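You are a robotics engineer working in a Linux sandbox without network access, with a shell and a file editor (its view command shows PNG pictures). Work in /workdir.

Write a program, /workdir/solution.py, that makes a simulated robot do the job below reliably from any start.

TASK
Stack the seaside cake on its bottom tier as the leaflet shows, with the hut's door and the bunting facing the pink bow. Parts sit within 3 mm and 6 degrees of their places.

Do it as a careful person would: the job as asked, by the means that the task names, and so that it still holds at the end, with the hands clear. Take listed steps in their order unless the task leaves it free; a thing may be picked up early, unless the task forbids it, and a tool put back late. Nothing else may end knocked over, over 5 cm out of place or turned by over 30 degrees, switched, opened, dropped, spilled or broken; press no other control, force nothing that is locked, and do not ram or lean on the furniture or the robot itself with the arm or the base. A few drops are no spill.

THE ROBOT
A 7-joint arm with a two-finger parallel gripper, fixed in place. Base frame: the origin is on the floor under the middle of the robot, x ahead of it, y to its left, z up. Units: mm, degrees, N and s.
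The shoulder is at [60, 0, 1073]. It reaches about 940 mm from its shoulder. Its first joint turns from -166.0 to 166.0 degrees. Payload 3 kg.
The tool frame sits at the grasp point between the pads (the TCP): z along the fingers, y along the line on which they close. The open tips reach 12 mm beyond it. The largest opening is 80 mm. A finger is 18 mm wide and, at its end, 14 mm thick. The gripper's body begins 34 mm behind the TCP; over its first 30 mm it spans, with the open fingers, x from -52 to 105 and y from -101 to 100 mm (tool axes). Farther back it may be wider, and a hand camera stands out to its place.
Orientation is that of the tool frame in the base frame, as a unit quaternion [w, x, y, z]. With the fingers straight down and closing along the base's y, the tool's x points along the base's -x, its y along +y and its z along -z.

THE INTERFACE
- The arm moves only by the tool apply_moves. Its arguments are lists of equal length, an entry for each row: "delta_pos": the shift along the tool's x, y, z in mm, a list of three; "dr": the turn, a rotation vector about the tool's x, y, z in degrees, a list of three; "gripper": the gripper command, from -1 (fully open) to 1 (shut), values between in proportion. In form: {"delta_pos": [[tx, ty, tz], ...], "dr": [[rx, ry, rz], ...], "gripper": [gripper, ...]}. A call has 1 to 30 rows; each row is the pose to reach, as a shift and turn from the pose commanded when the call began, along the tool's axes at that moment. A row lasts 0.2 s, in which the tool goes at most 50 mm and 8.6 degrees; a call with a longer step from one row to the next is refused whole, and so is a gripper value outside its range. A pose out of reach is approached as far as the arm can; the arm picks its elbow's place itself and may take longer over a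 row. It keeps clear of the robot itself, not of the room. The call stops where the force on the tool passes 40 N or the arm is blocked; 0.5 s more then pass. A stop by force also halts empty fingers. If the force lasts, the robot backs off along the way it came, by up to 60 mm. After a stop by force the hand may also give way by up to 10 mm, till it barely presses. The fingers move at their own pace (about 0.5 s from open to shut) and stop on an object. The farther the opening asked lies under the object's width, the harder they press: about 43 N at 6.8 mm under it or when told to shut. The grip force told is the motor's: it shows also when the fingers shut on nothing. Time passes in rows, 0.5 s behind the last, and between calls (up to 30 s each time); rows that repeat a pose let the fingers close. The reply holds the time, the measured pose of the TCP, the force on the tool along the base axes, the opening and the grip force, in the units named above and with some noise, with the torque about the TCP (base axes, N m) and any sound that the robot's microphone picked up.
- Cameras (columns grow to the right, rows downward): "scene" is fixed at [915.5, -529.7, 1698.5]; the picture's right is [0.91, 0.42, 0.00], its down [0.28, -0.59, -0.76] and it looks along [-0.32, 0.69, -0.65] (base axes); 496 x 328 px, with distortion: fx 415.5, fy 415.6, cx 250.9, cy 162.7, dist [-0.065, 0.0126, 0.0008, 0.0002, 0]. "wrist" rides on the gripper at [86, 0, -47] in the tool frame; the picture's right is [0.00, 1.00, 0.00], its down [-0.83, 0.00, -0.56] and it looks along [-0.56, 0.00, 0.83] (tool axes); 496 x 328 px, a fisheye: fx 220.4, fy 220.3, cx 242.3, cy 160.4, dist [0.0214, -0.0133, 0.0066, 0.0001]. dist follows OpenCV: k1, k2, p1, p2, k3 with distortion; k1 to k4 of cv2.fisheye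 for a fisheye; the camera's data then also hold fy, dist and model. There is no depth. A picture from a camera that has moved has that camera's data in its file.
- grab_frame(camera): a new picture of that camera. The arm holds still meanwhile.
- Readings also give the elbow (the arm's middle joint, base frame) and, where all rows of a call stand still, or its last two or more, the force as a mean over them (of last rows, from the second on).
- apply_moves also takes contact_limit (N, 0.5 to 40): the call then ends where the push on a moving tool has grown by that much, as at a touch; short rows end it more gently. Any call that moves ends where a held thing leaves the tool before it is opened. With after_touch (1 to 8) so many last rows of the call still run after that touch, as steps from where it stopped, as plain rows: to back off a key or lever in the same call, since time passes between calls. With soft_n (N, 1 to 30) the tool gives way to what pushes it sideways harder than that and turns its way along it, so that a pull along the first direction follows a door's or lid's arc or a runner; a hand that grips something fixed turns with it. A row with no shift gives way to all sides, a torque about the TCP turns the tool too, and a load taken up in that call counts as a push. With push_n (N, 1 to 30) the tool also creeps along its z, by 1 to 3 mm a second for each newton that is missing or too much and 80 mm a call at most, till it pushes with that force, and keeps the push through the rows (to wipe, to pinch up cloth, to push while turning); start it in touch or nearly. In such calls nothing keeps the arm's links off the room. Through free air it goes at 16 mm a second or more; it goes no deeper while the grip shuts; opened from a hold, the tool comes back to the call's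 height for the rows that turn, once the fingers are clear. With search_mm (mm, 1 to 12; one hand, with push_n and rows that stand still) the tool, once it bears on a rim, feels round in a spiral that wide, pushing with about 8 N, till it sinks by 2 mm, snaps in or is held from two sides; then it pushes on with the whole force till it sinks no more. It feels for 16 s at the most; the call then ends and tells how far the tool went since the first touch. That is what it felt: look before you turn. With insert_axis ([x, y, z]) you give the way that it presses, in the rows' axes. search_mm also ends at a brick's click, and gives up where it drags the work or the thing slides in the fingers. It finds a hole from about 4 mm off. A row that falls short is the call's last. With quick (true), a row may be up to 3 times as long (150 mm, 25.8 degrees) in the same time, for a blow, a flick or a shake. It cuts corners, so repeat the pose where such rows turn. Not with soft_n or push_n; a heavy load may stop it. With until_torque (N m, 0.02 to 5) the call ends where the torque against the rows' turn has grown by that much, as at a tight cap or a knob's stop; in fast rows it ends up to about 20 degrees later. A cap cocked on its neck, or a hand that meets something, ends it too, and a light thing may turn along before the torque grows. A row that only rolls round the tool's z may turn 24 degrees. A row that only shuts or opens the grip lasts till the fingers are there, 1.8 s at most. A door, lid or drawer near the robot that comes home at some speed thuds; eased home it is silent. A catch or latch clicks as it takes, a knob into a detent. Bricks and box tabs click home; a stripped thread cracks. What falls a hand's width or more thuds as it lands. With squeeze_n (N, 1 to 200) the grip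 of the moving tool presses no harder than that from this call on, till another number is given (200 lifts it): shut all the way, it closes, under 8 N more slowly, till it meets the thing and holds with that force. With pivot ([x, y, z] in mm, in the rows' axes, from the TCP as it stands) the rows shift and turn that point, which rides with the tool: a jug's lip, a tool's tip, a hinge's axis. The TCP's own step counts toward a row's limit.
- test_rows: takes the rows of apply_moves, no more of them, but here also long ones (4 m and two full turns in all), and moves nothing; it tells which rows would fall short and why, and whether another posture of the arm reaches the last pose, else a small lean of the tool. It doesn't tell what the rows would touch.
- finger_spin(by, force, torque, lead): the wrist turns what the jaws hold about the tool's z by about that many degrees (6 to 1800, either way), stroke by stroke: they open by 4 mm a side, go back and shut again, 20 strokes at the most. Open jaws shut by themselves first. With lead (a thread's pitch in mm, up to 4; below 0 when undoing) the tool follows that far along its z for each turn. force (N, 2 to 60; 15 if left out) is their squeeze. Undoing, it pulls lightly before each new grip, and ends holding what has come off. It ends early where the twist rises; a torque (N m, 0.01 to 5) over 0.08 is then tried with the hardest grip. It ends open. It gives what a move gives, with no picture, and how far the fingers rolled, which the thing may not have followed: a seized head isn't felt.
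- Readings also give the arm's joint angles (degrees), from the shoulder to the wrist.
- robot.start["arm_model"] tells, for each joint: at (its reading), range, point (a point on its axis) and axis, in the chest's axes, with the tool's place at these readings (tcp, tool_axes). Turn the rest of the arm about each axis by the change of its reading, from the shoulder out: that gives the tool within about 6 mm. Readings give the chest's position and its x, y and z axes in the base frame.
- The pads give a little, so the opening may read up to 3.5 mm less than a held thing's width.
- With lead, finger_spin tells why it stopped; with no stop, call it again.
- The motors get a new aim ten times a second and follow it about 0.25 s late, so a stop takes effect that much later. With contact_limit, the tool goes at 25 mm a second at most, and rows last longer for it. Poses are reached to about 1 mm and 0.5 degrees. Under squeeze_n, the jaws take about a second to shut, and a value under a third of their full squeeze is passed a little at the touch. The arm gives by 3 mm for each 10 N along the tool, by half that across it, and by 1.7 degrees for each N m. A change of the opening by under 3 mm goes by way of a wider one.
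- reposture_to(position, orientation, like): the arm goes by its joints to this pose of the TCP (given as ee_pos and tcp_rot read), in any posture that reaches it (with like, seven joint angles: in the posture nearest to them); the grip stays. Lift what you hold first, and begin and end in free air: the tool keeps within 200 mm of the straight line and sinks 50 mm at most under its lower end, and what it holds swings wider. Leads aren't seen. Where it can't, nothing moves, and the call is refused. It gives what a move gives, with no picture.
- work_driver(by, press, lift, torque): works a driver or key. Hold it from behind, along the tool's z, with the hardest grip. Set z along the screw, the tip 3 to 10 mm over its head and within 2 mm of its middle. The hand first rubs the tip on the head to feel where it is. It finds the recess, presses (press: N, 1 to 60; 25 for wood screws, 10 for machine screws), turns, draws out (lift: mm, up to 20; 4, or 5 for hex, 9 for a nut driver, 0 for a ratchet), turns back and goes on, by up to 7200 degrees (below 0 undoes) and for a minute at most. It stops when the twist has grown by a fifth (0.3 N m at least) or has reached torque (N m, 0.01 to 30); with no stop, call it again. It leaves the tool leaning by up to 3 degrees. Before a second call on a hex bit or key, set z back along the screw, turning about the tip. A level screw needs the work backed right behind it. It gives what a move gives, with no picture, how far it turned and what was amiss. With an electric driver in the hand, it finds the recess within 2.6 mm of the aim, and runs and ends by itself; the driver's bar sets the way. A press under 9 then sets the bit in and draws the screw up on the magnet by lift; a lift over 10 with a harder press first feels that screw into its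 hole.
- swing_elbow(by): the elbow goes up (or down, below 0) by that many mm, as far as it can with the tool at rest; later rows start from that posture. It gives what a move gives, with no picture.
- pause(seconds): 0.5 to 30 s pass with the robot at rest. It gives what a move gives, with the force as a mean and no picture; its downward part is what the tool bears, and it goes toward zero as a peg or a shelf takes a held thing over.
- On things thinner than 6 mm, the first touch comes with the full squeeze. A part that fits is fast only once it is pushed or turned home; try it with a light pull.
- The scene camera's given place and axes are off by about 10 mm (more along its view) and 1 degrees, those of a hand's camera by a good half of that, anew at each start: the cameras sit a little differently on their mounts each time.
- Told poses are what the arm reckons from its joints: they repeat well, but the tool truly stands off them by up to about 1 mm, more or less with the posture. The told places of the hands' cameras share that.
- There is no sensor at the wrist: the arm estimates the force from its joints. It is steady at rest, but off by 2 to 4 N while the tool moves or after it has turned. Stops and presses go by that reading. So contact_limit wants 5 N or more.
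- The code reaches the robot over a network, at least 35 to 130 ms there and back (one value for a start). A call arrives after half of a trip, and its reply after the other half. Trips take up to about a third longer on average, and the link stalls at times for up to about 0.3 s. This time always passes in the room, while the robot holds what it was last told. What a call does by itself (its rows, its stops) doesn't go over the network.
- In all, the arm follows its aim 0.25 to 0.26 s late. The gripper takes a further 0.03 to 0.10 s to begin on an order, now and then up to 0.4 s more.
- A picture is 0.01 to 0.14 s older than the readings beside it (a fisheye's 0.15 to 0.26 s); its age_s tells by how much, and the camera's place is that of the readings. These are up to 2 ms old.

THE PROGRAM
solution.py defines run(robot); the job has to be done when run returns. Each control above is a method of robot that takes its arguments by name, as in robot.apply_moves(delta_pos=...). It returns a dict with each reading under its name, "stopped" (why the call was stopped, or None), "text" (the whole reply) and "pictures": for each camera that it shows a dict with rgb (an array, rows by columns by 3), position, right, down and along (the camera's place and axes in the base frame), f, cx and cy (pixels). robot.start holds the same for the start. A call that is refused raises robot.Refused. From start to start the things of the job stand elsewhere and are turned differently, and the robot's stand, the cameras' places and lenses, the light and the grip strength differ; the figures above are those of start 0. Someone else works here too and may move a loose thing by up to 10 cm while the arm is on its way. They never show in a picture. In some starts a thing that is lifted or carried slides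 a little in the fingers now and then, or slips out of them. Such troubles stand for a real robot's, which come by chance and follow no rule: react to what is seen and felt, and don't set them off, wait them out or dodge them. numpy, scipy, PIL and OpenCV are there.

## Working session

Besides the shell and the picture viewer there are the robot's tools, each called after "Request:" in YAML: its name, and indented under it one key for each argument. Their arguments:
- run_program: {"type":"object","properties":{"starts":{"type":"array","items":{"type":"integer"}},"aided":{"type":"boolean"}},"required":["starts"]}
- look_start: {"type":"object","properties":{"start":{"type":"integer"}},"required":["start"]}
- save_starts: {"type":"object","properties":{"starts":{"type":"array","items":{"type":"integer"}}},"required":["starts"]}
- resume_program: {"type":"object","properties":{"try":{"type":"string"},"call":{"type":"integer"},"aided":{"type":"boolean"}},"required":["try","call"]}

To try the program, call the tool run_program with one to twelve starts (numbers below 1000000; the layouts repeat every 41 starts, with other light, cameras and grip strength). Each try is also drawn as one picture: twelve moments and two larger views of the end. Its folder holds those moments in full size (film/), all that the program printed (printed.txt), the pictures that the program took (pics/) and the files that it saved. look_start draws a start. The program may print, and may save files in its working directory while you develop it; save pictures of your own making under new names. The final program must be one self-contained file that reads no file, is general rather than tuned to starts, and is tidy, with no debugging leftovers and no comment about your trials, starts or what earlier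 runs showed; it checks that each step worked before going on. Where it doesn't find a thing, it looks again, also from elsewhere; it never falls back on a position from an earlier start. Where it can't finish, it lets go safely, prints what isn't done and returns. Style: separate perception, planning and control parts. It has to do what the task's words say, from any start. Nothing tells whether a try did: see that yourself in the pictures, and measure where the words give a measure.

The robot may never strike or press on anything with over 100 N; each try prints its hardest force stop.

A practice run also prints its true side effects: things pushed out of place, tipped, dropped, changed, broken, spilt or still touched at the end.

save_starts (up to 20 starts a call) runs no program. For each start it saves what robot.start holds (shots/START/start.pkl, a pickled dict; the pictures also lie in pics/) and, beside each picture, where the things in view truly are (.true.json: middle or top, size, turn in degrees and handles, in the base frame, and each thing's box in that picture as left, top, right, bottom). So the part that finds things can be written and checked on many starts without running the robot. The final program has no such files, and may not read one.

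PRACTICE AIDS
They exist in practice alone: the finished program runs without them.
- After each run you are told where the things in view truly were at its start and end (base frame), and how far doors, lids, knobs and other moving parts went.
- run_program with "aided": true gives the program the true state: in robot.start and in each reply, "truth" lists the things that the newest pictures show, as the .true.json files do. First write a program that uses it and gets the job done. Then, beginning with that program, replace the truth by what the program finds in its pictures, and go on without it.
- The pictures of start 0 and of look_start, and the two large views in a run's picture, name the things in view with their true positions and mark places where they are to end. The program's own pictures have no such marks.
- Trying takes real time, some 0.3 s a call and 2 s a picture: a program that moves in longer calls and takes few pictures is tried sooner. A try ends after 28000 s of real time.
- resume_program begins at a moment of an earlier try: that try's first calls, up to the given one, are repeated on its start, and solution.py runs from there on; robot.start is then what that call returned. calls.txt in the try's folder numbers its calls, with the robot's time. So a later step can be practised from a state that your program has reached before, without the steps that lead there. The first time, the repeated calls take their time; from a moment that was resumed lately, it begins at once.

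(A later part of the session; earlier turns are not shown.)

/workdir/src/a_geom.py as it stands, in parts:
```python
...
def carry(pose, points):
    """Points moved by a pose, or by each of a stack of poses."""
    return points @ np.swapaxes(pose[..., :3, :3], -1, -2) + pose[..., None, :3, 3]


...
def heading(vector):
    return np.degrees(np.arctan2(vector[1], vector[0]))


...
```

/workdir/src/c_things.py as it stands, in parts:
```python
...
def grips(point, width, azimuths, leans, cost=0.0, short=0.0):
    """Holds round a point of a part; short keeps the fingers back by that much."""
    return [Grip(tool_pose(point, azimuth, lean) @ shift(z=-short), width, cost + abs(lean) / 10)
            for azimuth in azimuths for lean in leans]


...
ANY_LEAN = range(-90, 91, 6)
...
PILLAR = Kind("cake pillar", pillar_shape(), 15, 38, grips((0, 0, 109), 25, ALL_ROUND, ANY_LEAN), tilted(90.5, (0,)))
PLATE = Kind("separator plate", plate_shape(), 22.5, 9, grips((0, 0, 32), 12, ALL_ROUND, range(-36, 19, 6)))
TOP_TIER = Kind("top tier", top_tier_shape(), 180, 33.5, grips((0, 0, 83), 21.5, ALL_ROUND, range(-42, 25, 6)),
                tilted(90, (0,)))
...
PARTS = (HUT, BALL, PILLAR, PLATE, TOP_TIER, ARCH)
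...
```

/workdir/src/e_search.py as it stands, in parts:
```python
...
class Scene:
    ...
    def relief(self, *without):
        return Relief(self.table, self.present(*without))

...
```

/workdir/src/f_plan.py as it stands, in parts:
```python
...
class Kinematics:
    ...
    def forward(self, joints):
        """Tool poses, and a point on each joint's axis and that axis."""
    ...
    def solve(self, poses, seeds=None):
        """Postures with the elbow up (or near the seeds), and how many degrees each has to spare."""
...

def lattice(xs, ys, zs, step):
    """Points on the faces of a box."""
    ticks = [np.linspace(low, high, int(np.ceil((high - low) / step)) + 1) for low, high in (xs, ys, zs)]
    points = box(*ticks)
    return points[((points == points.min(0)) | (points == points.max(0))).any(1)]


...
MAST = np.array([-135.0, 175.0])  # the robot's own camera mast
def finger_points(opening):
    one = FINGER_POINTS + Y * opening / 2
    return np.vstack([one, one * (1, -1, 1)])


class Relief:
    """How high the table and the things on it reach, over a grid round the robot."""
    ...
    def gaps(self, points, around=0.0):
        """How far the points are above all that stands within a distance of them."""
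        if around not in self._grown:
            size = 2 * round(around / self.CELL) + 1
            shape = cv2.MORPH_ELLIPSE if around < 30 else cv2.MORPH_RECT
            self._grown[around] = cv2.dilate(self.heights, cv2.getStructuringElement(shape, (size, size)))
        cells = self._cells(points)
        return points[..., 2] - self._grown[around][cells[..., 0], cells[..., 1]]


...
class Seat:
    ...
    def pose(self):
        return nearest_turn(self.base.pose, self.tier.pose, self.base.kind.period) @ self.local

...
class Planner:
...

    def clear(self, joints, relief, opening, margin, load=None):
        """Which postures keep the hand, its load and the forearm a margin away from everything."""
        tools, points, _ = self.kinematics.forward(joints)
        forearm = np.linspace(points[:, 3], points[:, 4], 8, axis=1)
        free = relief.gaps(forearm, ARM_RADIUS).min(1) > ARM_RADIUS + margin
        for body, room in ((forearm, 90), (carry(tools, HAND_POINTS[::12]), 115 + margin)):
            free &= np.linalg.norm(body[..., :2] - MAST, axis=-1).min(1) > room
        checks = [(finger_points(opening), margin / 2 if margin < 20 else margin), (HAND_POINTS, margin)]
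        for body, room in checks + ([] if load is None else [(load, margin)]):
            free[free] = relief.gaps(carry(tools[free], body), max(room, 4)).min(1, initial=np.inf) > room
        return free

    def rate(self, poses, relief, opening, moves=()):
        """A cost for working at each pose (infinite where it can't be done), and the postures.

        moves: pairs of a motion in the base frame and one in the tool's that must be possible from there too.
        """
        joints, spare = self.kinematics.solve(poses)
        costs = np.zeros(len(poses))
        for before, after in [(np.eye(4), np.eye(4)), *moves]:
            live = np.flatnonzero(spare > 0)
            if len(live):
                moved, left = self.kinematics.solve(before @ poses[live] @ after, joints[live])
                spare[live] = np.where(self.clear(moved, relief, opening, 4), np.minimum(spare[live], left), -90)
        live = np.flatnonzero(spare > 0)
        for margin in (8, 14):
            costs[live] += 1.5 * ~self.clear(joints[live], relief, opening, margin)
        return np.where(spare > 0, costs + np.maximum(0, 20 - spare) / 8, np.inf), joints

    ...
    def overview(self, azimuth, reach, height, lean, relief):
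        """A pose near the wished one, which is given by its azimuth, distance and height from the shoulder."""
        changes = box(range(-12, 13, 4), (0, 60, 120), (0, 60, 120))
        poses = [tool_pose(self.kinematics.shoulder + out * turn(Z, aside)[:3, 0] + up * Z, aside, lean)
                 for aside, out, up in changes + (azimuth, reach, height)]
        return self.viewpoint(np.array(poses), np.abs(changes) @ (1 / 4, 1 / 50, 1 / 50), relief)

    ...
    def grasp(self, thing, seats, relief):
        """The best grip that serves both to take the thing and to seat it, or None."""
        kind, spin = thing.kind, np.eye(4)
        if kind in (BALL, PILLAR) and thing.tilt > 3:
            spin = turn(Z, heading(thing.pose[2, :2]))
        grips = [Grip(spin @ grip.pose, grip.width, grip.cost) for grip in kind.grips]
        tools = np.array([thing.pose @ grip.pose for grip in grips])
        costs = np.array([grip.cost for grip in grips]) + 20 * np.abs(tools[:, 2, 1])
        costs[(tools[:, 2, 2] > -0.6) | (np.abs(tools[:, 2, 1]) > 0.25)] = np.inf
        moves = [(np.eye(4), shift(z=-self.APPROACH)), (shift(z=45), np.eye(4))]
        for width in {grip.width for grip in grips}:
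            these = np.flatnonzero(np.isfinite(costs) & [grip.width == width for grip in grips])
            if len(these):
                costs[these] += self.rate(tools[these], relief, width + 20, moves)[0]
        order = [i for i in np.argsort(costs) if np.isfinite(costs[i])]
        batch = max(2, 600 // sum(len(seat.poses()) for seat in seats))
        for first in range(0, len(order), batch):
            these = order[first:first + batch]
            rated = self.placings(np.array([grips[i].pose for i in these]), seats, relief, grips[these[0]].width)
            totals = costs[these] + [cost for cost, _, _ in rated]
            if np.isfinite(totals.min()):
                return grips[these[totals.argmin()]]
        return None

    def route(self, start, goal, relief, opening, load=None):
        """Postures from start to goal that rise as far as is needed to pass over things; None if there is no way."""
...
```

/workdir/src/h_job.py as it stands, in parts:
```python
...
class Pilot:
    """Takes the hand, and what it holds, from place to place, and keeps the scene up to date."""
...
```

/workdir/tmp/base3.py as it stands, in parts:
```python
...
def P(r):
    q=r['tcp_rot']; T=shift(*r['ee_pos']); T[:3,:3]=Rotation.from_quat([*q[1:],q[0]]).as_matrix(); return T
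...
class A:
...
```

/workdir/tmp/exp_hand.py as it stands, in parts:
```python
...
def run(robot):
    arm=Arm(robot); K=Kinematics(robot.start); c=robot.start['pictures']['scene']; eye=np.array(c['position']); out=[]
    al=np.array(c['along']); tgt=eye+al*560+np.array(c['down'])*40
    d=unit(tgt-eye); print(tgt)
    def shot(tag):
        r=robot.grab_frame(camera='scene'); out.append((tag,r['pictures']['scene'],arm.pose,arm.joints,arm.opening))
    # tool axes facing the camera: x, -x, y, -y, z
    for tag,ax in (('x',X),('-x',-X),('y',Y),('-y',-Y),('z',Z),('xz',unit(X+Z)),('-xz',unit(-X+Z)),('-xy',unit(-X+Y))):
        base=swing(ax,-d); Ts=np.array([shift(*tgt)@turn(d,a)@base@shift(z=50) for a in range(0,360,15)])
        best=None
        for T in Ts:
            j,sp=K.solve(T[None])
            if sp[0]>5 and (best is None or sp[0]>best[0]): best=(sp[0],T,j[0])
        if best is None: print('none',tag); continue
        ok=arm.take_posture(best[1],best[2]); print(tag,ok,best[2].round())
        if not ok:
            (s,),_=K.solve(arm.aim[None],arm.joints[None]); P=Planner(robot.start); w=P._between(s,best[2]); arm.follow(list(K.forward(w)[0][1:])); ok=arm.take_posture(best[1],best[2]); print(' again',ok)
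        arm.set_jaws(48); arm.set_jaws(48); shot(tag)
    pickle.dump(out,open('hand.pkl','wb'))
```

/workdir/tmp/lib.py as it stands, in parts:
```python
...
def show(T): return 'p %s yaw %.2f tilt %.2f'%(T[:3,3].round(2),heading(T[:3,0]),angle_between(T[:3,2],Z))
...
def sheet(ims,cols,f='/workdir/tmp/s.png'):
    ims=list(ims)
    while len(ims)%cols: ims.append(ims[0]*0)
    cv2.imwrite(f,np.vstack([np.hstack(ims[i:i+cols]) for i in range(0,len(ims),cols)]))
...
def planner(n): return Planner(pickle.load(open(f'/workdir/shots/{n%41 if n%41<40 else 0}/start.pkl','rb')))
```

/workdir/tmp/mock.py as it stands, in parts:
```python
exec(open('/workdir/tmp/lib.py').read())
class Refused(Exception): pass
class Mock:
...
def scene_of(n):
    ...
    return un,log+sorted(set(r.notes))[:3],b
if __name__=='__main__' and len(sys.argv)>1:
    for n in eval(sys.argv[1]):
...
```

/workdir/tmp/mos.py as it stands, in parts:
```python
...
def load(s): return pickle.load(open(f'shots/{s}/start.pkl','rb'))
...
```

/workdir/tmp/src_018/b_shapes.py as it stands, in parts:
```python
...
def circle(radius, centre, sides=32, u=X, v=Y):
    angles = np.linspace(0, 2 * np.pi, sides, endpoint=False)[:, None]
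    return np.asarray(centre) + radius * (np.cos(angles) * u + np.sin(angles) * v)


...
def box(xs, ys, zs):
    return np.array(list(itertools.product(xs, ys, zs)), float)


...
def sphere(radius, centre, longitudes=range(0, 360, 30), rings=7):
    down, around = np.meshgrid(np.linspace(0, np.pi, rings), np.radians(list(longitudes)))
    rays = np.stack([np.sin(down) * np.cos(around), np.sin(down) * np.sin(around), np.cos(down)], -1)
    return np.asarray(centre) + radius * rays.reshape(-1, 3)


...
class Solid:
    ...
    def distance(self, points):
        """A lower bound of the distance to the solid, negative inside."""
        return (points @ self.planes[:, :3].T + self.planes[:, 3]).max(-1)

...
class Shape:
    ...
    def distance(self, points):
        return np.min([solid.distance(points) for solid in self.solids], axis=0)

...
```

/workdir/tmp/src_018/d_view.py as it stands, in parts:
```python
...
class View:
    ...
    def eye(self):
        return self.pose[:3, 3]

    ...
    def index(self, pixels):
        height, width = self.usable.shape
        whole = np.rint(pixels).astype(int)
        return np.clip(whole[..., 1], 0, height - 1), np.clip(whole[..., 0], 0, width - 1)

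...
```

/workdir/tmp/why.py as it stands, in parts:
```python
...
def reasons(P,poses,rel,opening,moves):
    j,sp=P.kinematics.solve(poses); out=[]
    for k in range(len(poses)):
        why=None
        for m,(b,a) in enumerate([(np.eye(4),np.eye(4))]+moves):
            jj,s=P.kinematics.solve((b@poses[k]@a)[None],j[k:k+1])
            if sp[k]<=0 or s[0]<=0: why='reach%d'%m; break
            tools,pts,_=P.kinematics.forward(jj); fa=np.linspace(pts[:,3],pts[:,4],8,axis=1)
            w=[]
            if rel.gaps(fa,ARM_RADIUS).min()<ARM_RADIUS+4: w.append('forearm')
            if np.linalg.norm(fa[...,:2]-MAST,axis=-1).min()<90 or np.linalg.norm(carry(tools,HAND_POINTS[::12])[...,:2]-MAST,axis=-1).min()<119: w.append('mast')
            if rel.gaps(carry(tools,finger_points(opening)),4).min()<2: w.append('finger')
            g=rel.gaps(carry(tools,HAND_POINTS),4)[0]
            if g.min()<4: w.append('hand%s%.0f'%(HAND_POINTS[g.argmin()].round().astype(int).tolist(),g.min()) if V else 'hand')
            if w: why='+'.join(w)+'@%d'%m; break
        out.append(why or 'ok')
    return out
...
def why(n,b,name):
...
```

Request:
run_program:
  starts: [0]
  aided: true

```text
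start 0: the program ran to its end; ended at 46 s after 28 calls; force stops 0; side effects: none; picture: runs/020_start0/film.png
truly, at the start (base frame, mm): bottom tier middle [463.0, 381.0, 780.0], turned -54.0 degrees; cake pillar middle [237.0, 488.0, 801.0], turned -45.0 degrees; cake pillar middle [283.0, 443.0, 801.0], turned -45.0 degrees; cake pillar middle [283.0, 533.0, 801.0], turned -45.0 degrees; cake pillar middle [328.0, 488.0, 801.0], turned -45.0 degrees; separator plate middle [376.0, 641.0, 763.0], turned -116.0 degrees; top tier middle [795.0, 256.0, 796.0], turned 84.0 degrees; beach hut middle [583.0, 85.0, 775.0], turned 121.0 degrees; beach ball middle [680.0, 351.0, 762.0], turned -107.0 degrees; bunting arch middle [658.0, 185.0, 799.0], turned -45.0 degrees
truly, at the end (base frame, mm): bottom tier middle [463.0, 381.0, 780.0], turned -54.0 degrees; cake pillar middle [237.0, 488.0, 801.0], turned -45.0 degrees; cake pillar middle [283.0, 443.0, 801.0], turned -45.0 degrees; cake pillar middle [283.0, 533.0, 801.0], turned -45.0 degrees; separator plate middle [376.0, 641.0, 763.0], turned -116.0 degrees; top tier middle [795.0, 256.0, 796.0], turned 84.0 degrees; beach hut middle [583.0, 85.0, 775.0], turned 121.0 degrees; beach ball middle [680.0, 351.0, 762.0], turned -107.0 degrees; bunting arch middle [658.0, 185.0, 799.0], turned -45.0 degrees
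[ 747.084 -168.328 1303.208]
x True [  -8.   17.    0.   78.  -42.   63. -111.]
-x True [-11.  14.   0.  85. -38.  50.  67.]
y True [-14.  11.   0.  94.  99.  31.  29.]
-y True [-10.  15.   0.  82. -40.  56. -22.]
none z
xz True [ -2.  22.   0.  83. -95.  82. -93.]
-xz True [ -3.  20.   0.  86. -95.  78.  91.]
-xy True [-14.  11.   0.  94.  97.  29. -14.]
```

```bash
cd /workdir; cat > tmp/hand.py <<'EOF'
exec(open('/workdir/tmp/lib.py').read())
out=pickle.load(open('/workdir/runs/020_start0/hand.pkl','rb'))
def proj(p,P):
    R=np.array([p['right'],p['down'],p['along']]); Km=np.array([[p['f'],0,p['cx']],[0,p['fy'],p['cy']],[0,0,1]])
    L=(P.reshape(-1,3)-p['position'])@R.T
    return cv2.projectPoints(L,np.zeros(3),np.zeros(3),Km,np.array(p['dist'],float))[0].reshape(*P.shape[:-1],2)
def plane(p,T,u,k=2.2):
    a=np.arange(-130,130,1/k); b=np.arange(-200,40,1/k); A,B=np.meshgrid(a,b); P=carry(T,(A[...,None]*u+B[...,None]*Z).reshape(-1,3)).reshape(*A.shape,3)
    im=cv2.remap(p['rgb'][:,:,::-1].copy(),proj(p,P).astype(np.float32),None,cv2.INTER_CUBIC)
    for x in range(-120,121,20):
        for z in range(-200,41,20): cv2.circle(im,(int((x+130)*k),int((z+200)*k)),2 if x and z else 3,(0,0,255) if x and z else (0,255,0),-1)
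    return im
if __name__=='__main__':
    ims=[]
    for tag,p,T,j,w in out:
        u={'x':Y,'-x':Y,'y':X,'-y':X,'xz':Y,'-xz':Y}.get(tag)
        if u is not None: ims.append(plane(p,T,u)); cv2.putText(ims[-1],tag+' w%.0f'%w,(5,25),0,0.8,(0,255,255),2)
    sheet(ims,3)
EOF
python3 tmp/hand.py
```

```text
(no output)
```

View /workdir/tmp/s.png

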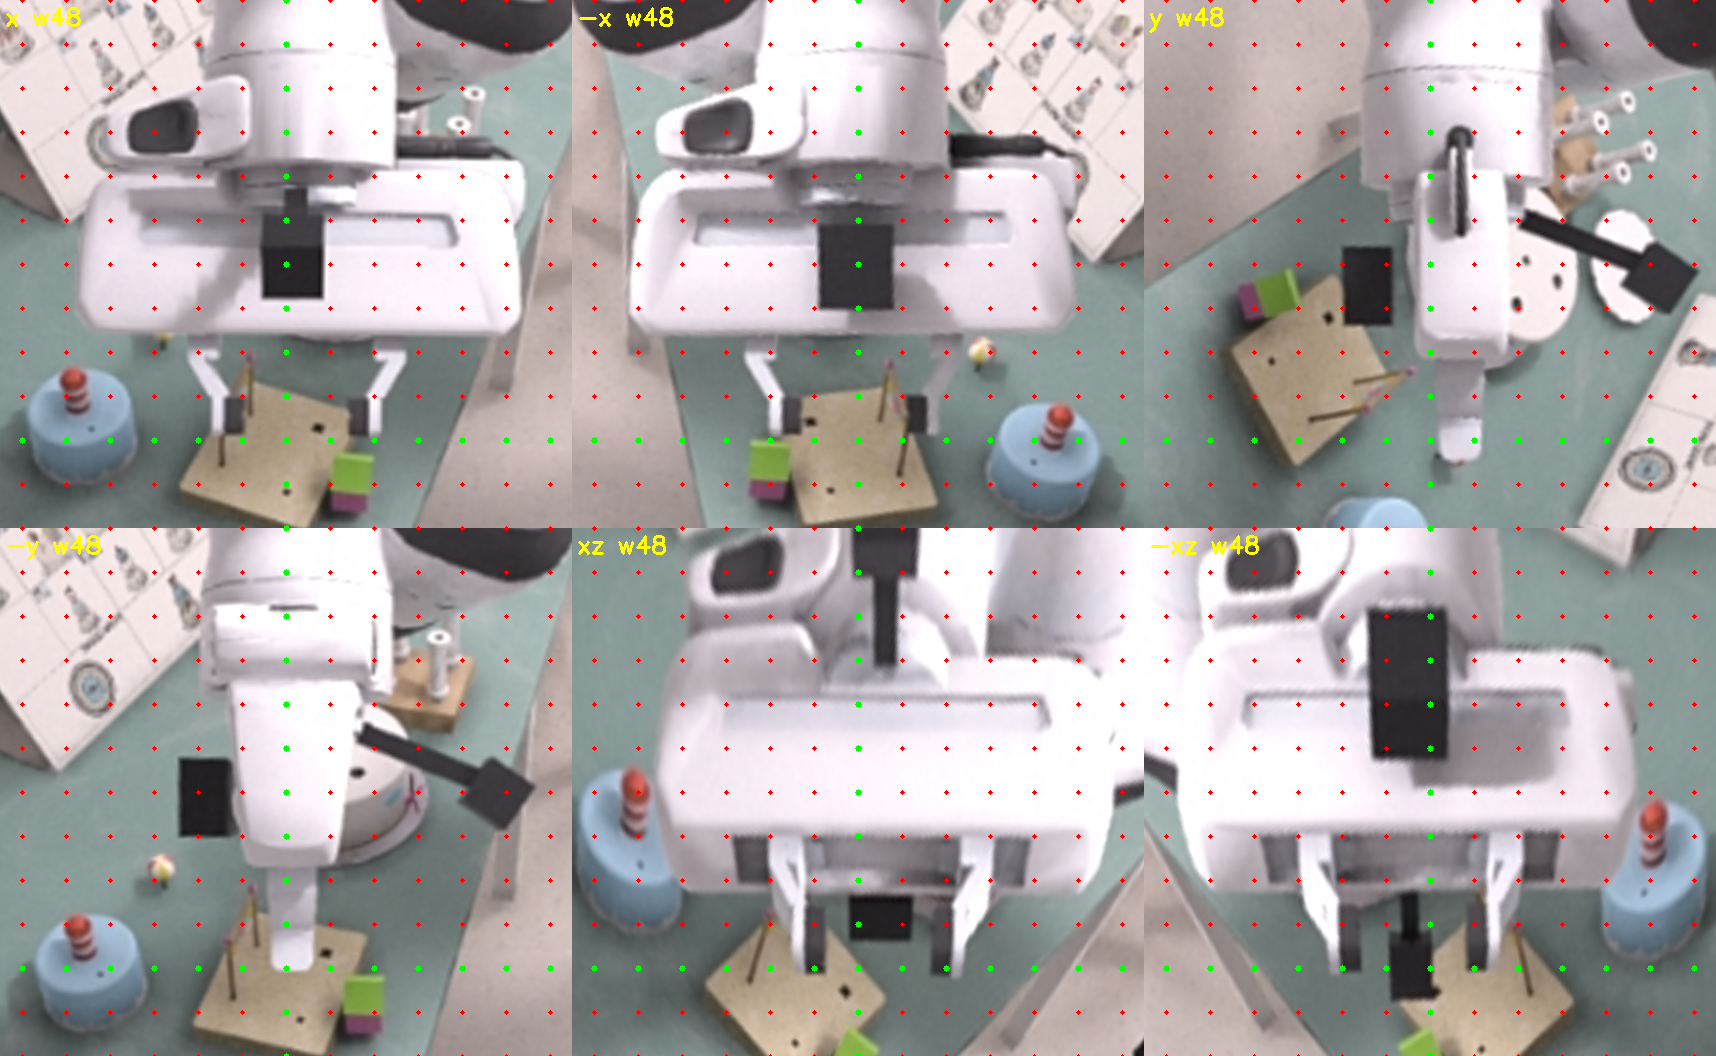

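```bash
cd /workdir; python3 - <<'EOF'
def sub(f,a,b):
    s=open(f).read(); assert s.count(a)==1,(f,a,s.count(a)); open(f,'w').write(s.replace(a,b))
s=open('src/f_plan.py').read()
a=s.index('def lattice'); b=s.index('MAST =')
s=s[:a]+'''def shell(step, *clouds):
    """Points some step apart on the convex hull of the clouds, its corners among them."""
    hull = ConvexHull(np.vstack(clouds))
    faces = hull.points[hull.simplices]
    count = int(2 * np.ptp(hull.points, axis=0).max() / step)
    shares = np.array([(i, j, count - i - j) for i in range(count + 1) for j in range(count + 1 - i)]) / count
    points = (shares @ faces).reshape(-1, 3)
    points = points[np.argsort(-np.linalg.norm(points - points.mean(0), axis=1))]
    return points[np.unique(points // step, axis=0, return_index=True)[1]]


# The hand in the tool's frame: body, box on its back, camera, the camera's stalk, handle and wrist.
HAND_POINTS = np.vstack([
    shell(7, box((-21, 21), (-99, 99), (-34,)), box((-23, 23), (-102, 102), (-44,)), box((-32, 32), (-104, 104), (-100,))),
    shell(7, box((-52, -28), (-17, 17), (-84, -45))), shell(7, box((72, 108), (-16, 16), (-88, -46))),
    shell(9, box((28,), (-7, 7), (-100, -82)), box((75,), (-7, 7), (-84, -66))),
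    shell(12, box((-37, 37), (-90, 0), (-152, -108)), box((-10, 10), (104,), (-128, -100))),
    shell(12, circle(47, (0, 0, -102)), circle(47, (0, 0, -160)), circle(54, (0, 0, -175)), circle(54, (0, 0, -290)))])
FINGER_POINTS = np.vstack([shell(4, box((-9, 9), (0, 14), (-8, 12))),
                           shell(4, box((-9, 9), (6, 15), (-8,)), box((-11, 11), (12, 27), (-34, -25)))])
# The forearm from the wrist's middle, with z along it and y along the wrist's hinge.
FOREARM_POINTS = shell(14, sphere(58, (0, 0, 0)), sphere(54, (0, 80, 0)), sphere(62, (0, 0, -250)), sphere(62, (0, 0, -340)))
'''+s[b:]
a=s.index('    def clear('); b=s.index('    def rate(')
s=s[:a]+'''    def clear(self, joints, relief, opening, margin, load=None):
        """Which postures keep the hand, its load and the forearm a margin away from everything."""
        tools, points, axes = self.kinematics.forward(joints)
        forearms = np.tile(np.eye(4), (len(joints), 1, 1))
        forearms[:, :3] = np.stack([np.cross(axes[:, 5], axes[:, 4]), axes[:, 5], axes[:, 4], points[:, 4]], -1)
        free = np.ones(len(joints), bool)
        for frames, body in ((tools, HAND_POINTS[::40]), (forearms, FOREARM_POINTS[::20])):
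            free &= np.linalg.norm(carry(frames, body)[..., :2] - MAST, axis=-1).min(1) > 70 + margin
        checks = [(tools, finger_points(opening), margin / 2 if margin < 20 else margin), (tools, HAND_POINTS, margin),
                  (forearms, FOREARM_POINTS, max(margin, 12))] + ([] if load is None else [(tools, load, margin)])
        for stride in (9, 1):
            for frames, body, room in checks:
                gaps = relief.gaps(carry(frames[free], body[::stride]), max(room, 4))
                free[free] = gaps.min(1, initial=np.inf) > room
        return free

'''+s[b:]
open('src/f_plan.py','w').write(s)
sub('src/f_plan.py','tools[:, 2, 2] > -0.6','tools[:, 2, 2] > -0.3')
sub('src/f_plan.py','''            shape = cv2.MORPH_ELLIPSE if around < 30 else cv2.MORPH_RECT
            self._grown[around] = cv2.dilate(self.heights, cv2.getStructuringElement(shape, (size, size)))''','''            self._grown[around] = cv2.dilate(self.heights, cv2.getStructuringElement(cv2.MORPH_ELLIPSE, (size, size)))''')
EOF
cat > tmp/t2.py <<'EOF'
exec(open('/workdir/tmp/hand.py').read().split("if __name__")[0])
print(len(HAND_POINTS),len(FINGER_POINTS),len(FOREARM_POINTS))
K=planner(0).kinematics; ims=[]
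for tag,p,T,j,w in out[:6]:
    t,pts,ax=K.forward(j[None]); F=np.eye(4); F[:3]=np.stack([np.cross(ax[0,5],ax[0,4]),ax[0,5],ax[0,4],pts[0,4]],-1)
    im=cv2.resize(p['rgb'][:,:,::-1],None,fx=1.5,fy=1.5)
    for P,c in ((carry(T,HAND_POINTS),(0,0,255)),(carry(T,finger_points(w)),(0,255,0)),(carry(F,FOREARM_POINTS),(255,0,0))):
        for q in proj(p,P)[::2]*1.5: cv2.circle(im,(int(q[0]),int(q[1])),0,c,-1)
    ims.append(im[:,60:660])
sheet(ims,3)
for k in PARTS:
    seen={}
    for g in grips(*{'beach hut':((0,0,42),32),'beach ball':((0,0,30.8),28),'cake pillar':((0,0,109),25),'separator plate':((0,0,32),12),'top tier':((0,0,83),21.5),'bunting arch':((0,0,97),4)}[k.name],(0,),ANY_LEAN):
        seen[round(np.degrees(np.arctan2(g.pose[0,2],-g.pose[2,2])))]=(round(k.shape.distance(carry(g.pose,HAND_POINTS)).min()),round(k.shape.distance(carry(g.pose,finger_points(g.width+20))).min()))
    print(k.name,seen)
EOF
python3 tmp/t2.py
```

```text
2559 269 1430
beach hut {-90: (10, 8), -84: (8, 8), -78: (10, 8), -72: (11, 8), -66: (9, 8), -60: (9, 8), -54: (10, 9), -48: (11, 10), -42: (7, 9), -36: (6, 8), -30: (5, 8), -24: (5, 8), -18: (4, 8), -12: (4, 8), -6: (3, 8), 0: (7, 8), 6: (3, 8), 12: (4, 8), 18: (4, 8), 24: (5, 8), 30: (5, 8), 36: (7, 8), 42: (7, 9), 48: (11, 10), 54: (10, 9), 60: (9, 8), 66: (9, 8), 72: (11, 8), 78: (10, 8), 84: (8, 8), 90: (10, 8)}
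beach ball {-90: (16, 9), -84: (14, 9), -78: (12, 9), -72: (12, 9), -66: (12, 9), -60: (12, 9), -54: (12, 9), -48: (11, 9), -42: (12, 9), -36: (12, 9), -30: (12, 9), -24: (12, 9), -18: (12, 9), -12: (12, 9), -6: (14, 9), 0: (15, 9), 6: (14, 9), 12: (12, 9), 18: (12, 9), 24: (12, 9), 30: (12, 9), 36: (12, 9), 42: (12, 9), 48: (11, 9), 54: (12, 9), 60: (12, 9), 66: (12, 9), 72: (12, 9), 78: (12, 9), 84: (14, 9), 90: (16, 9)}
cake pillar {-90: (22, 10), -84: (20, 10), -78: (18, 10), -72: (17, 10), -66: (16, 10), -60: (16, 10), -54: (19, 10), -48: (18, 10), -42: (16, 10), -36: (17, 10), -30: (17, 10), -24: (19, 10), -18: (19, 10), -12: (22, 10), -6: (25, 10), 0: (28, 10), 6: (25, 10), 12: (22, 10), 18: (19, 10), 24: (19, 10), 30: (17, 10), 36: (17, 10), 42: (16, 10), 48: (18, 10), 54: (19, 10), 60: (16, 10), 66: (16, 10), 72: (17, 10), 78: (18, 10), 84: (19, 10), 90: (22, 10)}
separator plate {-90: (-2, 8), -84: (-1, 8), -78: (-2, 7), -72: (-2, 6), -66: (-1, 5), -60: (0, 5), -54: (3, 4), -48: (10, 4), -42: (17, 4), -36: (21, 4), -30: (20, 4), -24: (19, 4), -18: (19, 4), -12: (20, 5), -6: (19, 6), 0: (19, 6), 6: (19, 6), 12: (20, 5), 18: (19, 4), 24: (19, 4), 30: (20, 4), 36: (15, 4), 42: (14, 4), 48: (12, 4), 54: (9, 4), 60: (15, 5), 66: (13, 5), 72: (9, 6), 78: (5, 7), 84: (-1, 8), 90: (-2, 7)}
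top tier {-90: (-5, 8), -84: (-1, 8), -78: (2, 8), -72: (6, 7), -66: (8, 8), -60: (9, 7), -54: (9, 6), -48: (7, 6), -42: (7, 6), -36: (8, 6), -30: (10, 6), -24: (9, 6), -18: (8, 6), -12: (7, 6), -6: (8, 6), 0: (9, 6), 6: (8, 6), 12: (7, 6), 18: (8, 6), 24: (9, 6), 30: (10, 6), 36: (8, 6), 42: (7, 6), 48: (7, 6), 54: (9, 6), 60: (9, 7), 66: (8, 8), 72: (6, 7), 78: (7, 8), 84: (3, 8), 90: (-4, 8)}
bunting arch {-90: (-1, 10), -84: (0, 10), -78: (2, 10), -72: (3, 10), -66: (1, 10), -60: (2, 10), -54: (2, 10), -48: (2, 10), -42: (2, 10), -36: (4, 10), -30: (7, 10), -24: (10, 10), -18: (14, 10), -12: (18, 10), -6: (21, 10), 0: (24, 10), 6: (22, 10), 12: (18, 10), 18: (15, 10), 24: (11, 10), 30: (8, 10), 36: (5, 10), 42: (3, 10), 48: (3, 10), 54: (2, 10), 60: (2, 10), 66: (1, 10), 72: (3, 10), 78: (3, 10), 84: (2, 10), 90: (1, 10)}
```

View /workdir/tmp/s.png

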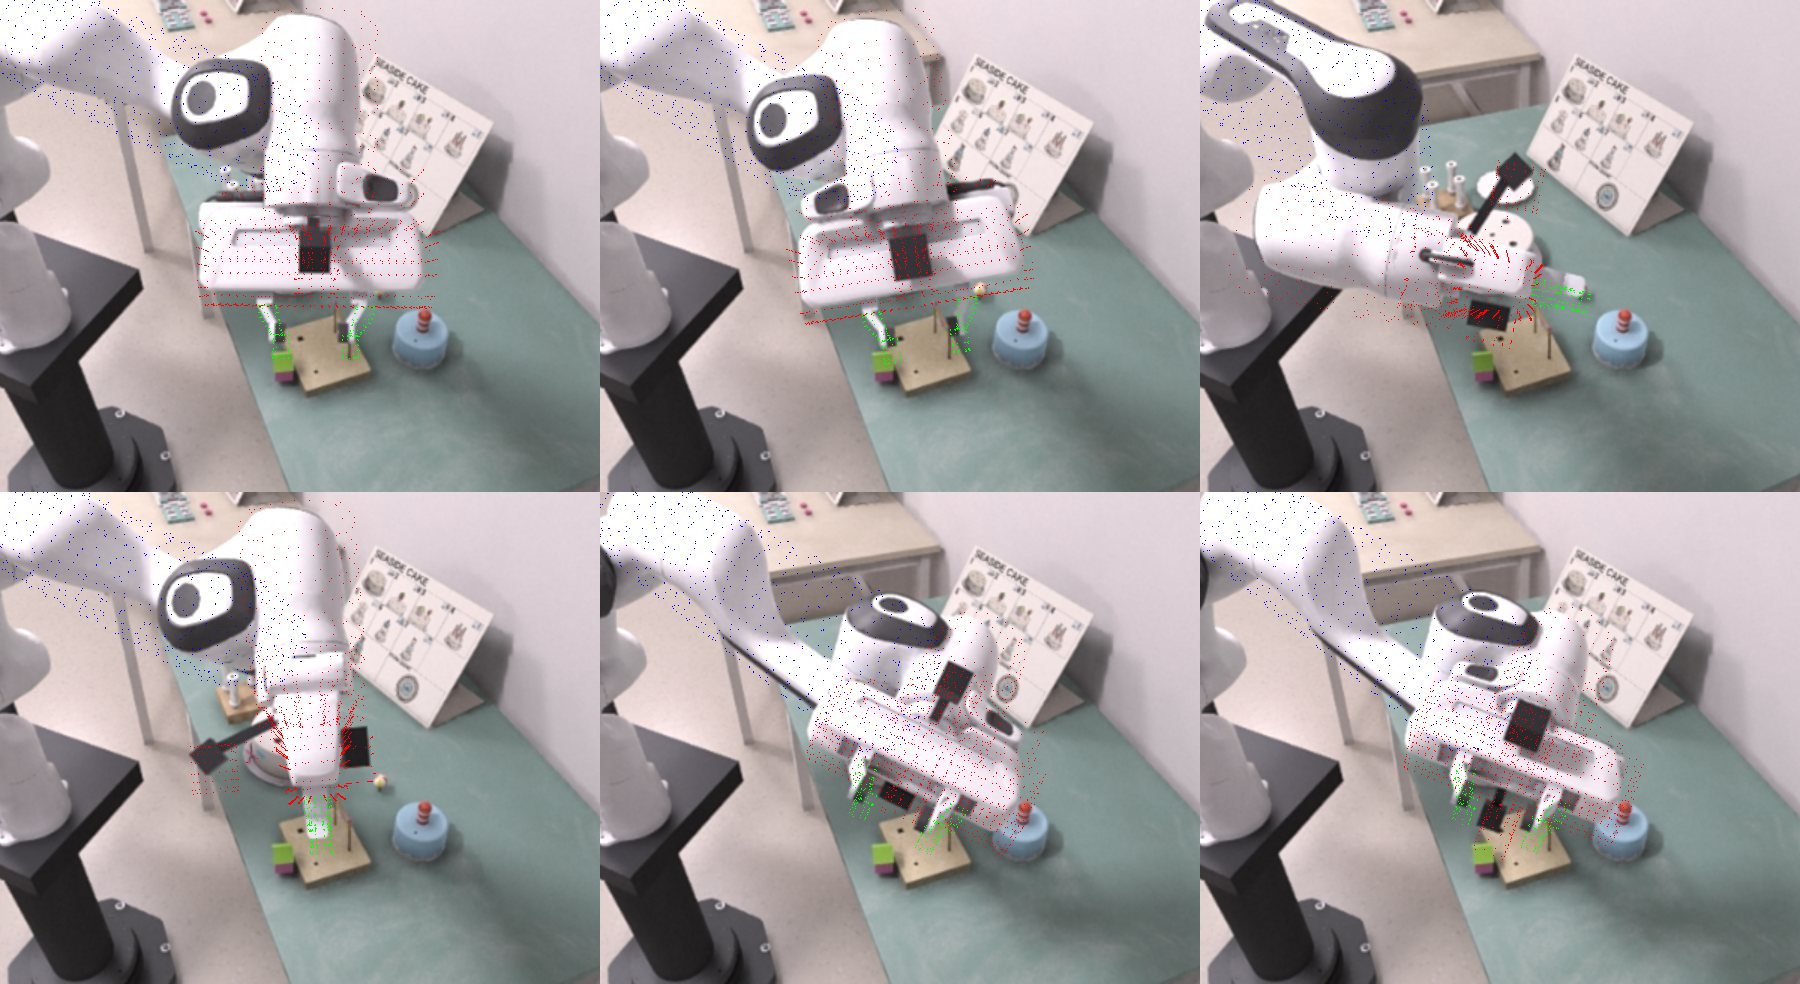

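```bash
cd /workdir; python3 - <<'EOF'
def sub(f,a,b):
    s=open(f).read(); assert s.count(a)==1,(f,a,s.count(a)); open(f,'w').write(s.replace(a,b))
sub('src/c_things.py','range(-36, 19, 6)','range(-42, 43, 6)')
sub('src/c_things.py','range(-42, 25, 6)','range(-66, 67, 6)')
s=open('tmp/why.py').read()
a=s.index("            tools,pts,_="); b=s.index("            if rel.gaps(carry(tools,finger")
s=s[:a]+"""            tools,pts,ax=P.kinematics.forward(jj); F=np.eye(4); F[:3]=np.stack([np.cross(ax[0,5],ax[0,4]),ax[0,5],ax[0,4],pts[0,4]],-1)
            w=[]
            if rel.gaps(carry(F,FOREARM_POINTS),12).min()<12: w.append('forearm')
"""+s[b:]
s=s.replace('<-0.6','<-0.3')
open('tmp/why.py','w').write(s)
EOF
export OMP_NUM_THREADS=1 OPENBLAS_NUM_THREADS=1; (timeout 570 python3 tmp/mock.py "(3,11,14,18,23,26,21,25,7)" > tmp/m0.txt 2>&1 &  timeout 570 python3 tmp/mock.py "(28,37,39,31,30,36,20,1,9)" > tmp/m1.txt 2>&1; wait); cat tmp/m0.txt tmp/m1.txt
```

```text
3 ok ['ball w28 6/6', 'tier w21 30/30'] 33s
11 ok ['tier w21 30/30'] 40s
14 FAIL beach ball ['SETBACK Setback: there is no way to take hold of the beach ball.'] 8s
18 ok ['ball w28 6/6'] 39s
23 FAIL whole cake ['SETBACK Setback: there is no clear way for the arm.'] 0s
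26 ok [] 41s
21 ok ['ball w28 16/54'] 46s
25 FAIL whole cake ['SETBACK Setback: there is no clear way for the arm.'] 0s
7 ok ['ball w28 2/72'] 41s
28 FAIL beach hut ['SETBACK Setback: there is no way to take hold of the beach hut.'] 5s
37 ok ['tier w21 36/36'] 37s
39 ok ['hut w36 20/66', 'park'] 42s
31 ok ['hut w32 30/30', 'tier w21 48/48', 'park'] 47s
30 FAIL whole cake ['SETBACK Setback: there is no clear way for the arm.'] 0s
36 ok ['ball w28 6/6', 'tier w21 36/36'] 37s
20 ok ['hut w32 42/42'] 38s
1 ok ['tier w21 30/30'] 39s
9 ok ['tier w21 30/30'] 40s
```

```bash
cd /workdir; export OMP_NUM_THREADS=1 OPENBLAS_NUM_THREADS=1; cat > tmp/t3.py <<'EOF'
exec(open('/workdir/tmp/mock.py').read())
for n in (23,25,30):
    r=Mock(n); P=Planner(r.start); print(r.j, r.T[:3,3], r.start['elbow'])
    t,pts,ax=P.kinematics.forward(r.j[None]); F=np.eye(4); F[:3]=np.stack([np.cross(ax[0,5],ax[0,4]),ax[0,5],ax[0,4],pts[0,4]],-1)
    print(np.linalg.norm(carry(F,FOREARM_POINTS)[:,:2]-MAST,axis=1).min(),np.linalg.norm(carry(t[0],HAND_POINTS)[:,:2]-MAST,axis=1).min())
    sc=scene_of(n); rel=Relief(1013,[]); az=heading(sc.tier.middle-P.kinematics.shoulder)
    for a,*rest in Pilot.SWEEPS[0]:
        T=P.overview(az+a,*rest,rel); j,sp=P.kinematics.solve(T[None]); print(show(T),j.round(),P.route(r.j,j[0],rel,80) is not None)
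EOF
python3 tmp/t3.py; python3 tmp/why.py "(14,28)" v
```

```text
[ 57.6 -29.1  34.9 136.7  17.4  68.8  82.5] [   7.   419.1 1109.1] [-30.9, -54.0, 1381.9]
16.545350986264033 178.1819323720039
p [ 346.15  307.73 1133.1 ] yaw -132.93 tilt 180.00 [[ 47. -25.   0. 135.  -0.  70.   0.]] False
p [ 168.29  406.03 1143.1 ] yaw -104.93 tilt 168.00 [[ 75. -32.   0. 143.  -0.  57.   0.]] False
p [  52.24  420.13 1133.1 ] yaw -88.93 tilt 172.00 [[ 91. -20.   0. 129.   0.  79.   0.]] False
[ 81.3  -8.   28.6 127.9   4.4  59.3 107.2] [-118.3  470.5 1063.5] [25.0, 33.1, 1396.1]
16.609980191048223 191.31383411011757
p [ 340.53  312.59 1133.1 ] yaw -131.92 tilt 180.00 [[ 48. -25.   0. 135.  -0.  70.   0.]] False
p [ 160.97  407.76 1143.1 ] yaw -103.92 tilt 168.00 [[ 76. -32.   0. 143.  -0.  57.   0.]] False
p [   9.1  477.4 1133.1] yaw -83.92 tilt 172.00 [[ 96.  -9.   0. 118.  -0.  79.   0.]] False
[ 33.8 -19.8  60.7 129.5  19.6  61.7  83.6] [ -12.3  485.5 1065.1] [-37.1, 21.1, 1383.8]
8.800186050816801 225.3499068302923
p [ 339.21  313.74 1133.  ] yaw -131.65 tilt 180.00 [[ 48. -25.   0. 135.  -0.  70.   0.]] False
p [ 159.2   408.04 1143.  ] yaw -103.65 tilt 168.00 [[ 76. -32.   0. 143.  -0.  57.   0.]] False
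p [   6.99  476.95 1133.  ] yaw -83.65 tilt 172.00 [[ 96.  -9.   0. 118.  -0.  79.   0.]] False
14 beach ball p [640.04 534.16 755.69] yaw 103.00 tilt 93.00 reach 800 [('reach0', 48)]
28 beach hut p [628. 658. 740.] yaw 26.00 tilt 0.00 reach 869 [('reach0', 107), ('forearm+hand[108, -5, -56]-89@0', 1), ('hand[108, -5, -56]-100@0', 1), ('hand[108, -5, -64]-109@0', 1), ('hand[108, -5, -74]-115@0', 1), ('hand[-48, 0, -114]-54@0', 1), ('hand[-48, 10, -121]-39@0', 1), ('hand[-48, 10, -121]-26@0', 1), ('hand[-21, -96, -34]-9@0', 1), ('forearm+hand[-21, -96, -34]-5@0', 1)]
```

View /workdir/tmp/s.png

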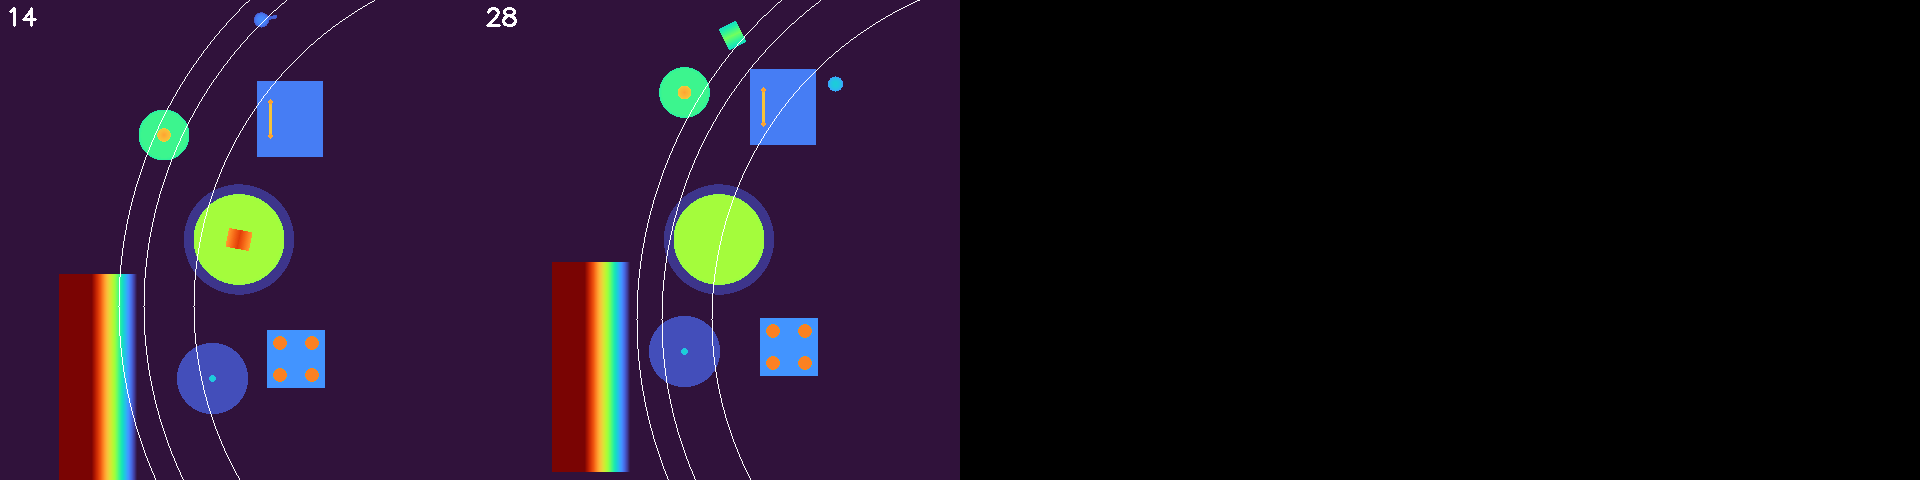

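```bash
cd /workdir; cat > tmp/t4.py <<'EOF'
exec(open('/workdir/tmp/hand.py').read().split("if __name__")[0])
ims=[]
for n in (25,30,20,0,34,23):
    st=pickle.load(open(f'/workdir/shots/{n}/start.pkl','rb')); p=st['pictures']['scene']; im=cv2.resize(p['rgb'][:,:,::-1],None,fx=1.2,fy=1.2)
    for q in proj(p,np.array([(*MAST,z) for z in range(740,1500,50)]))*1.2:
        if abs(q).max()<2000: cv2.circle(im,(int(q[0]),int(q[1])),2,(0,0,255),-1)
    print(n,np.round(p['position']),np.round(st['joint angles'])); ims.append(im)
sheet(ims,3)
EOF
python3 tmp/t4.py
```

```text
25 [ 558.  164. 1653.] [ 81.  -8.  29. 128.   4.  59. 107.]
30 [1210.  181. 1563.] [ 34. -20.  61. 130.  20.  62.  84.]
20 [ 747.  298. 1724.] [109.   6. -11. 119.   1.  55.  97.]
0 [ 916. -530. 1698.] [  2. -41.  -4. 152.  -3.  69.  -0.]
34 [ 806.  285. 1575.] [ 69. -28.   2. 152.   1.  57.  70.]
23 [1150.   92. 1555.] [ 58. -29.  35. 137.  17.  69.  82.]
```

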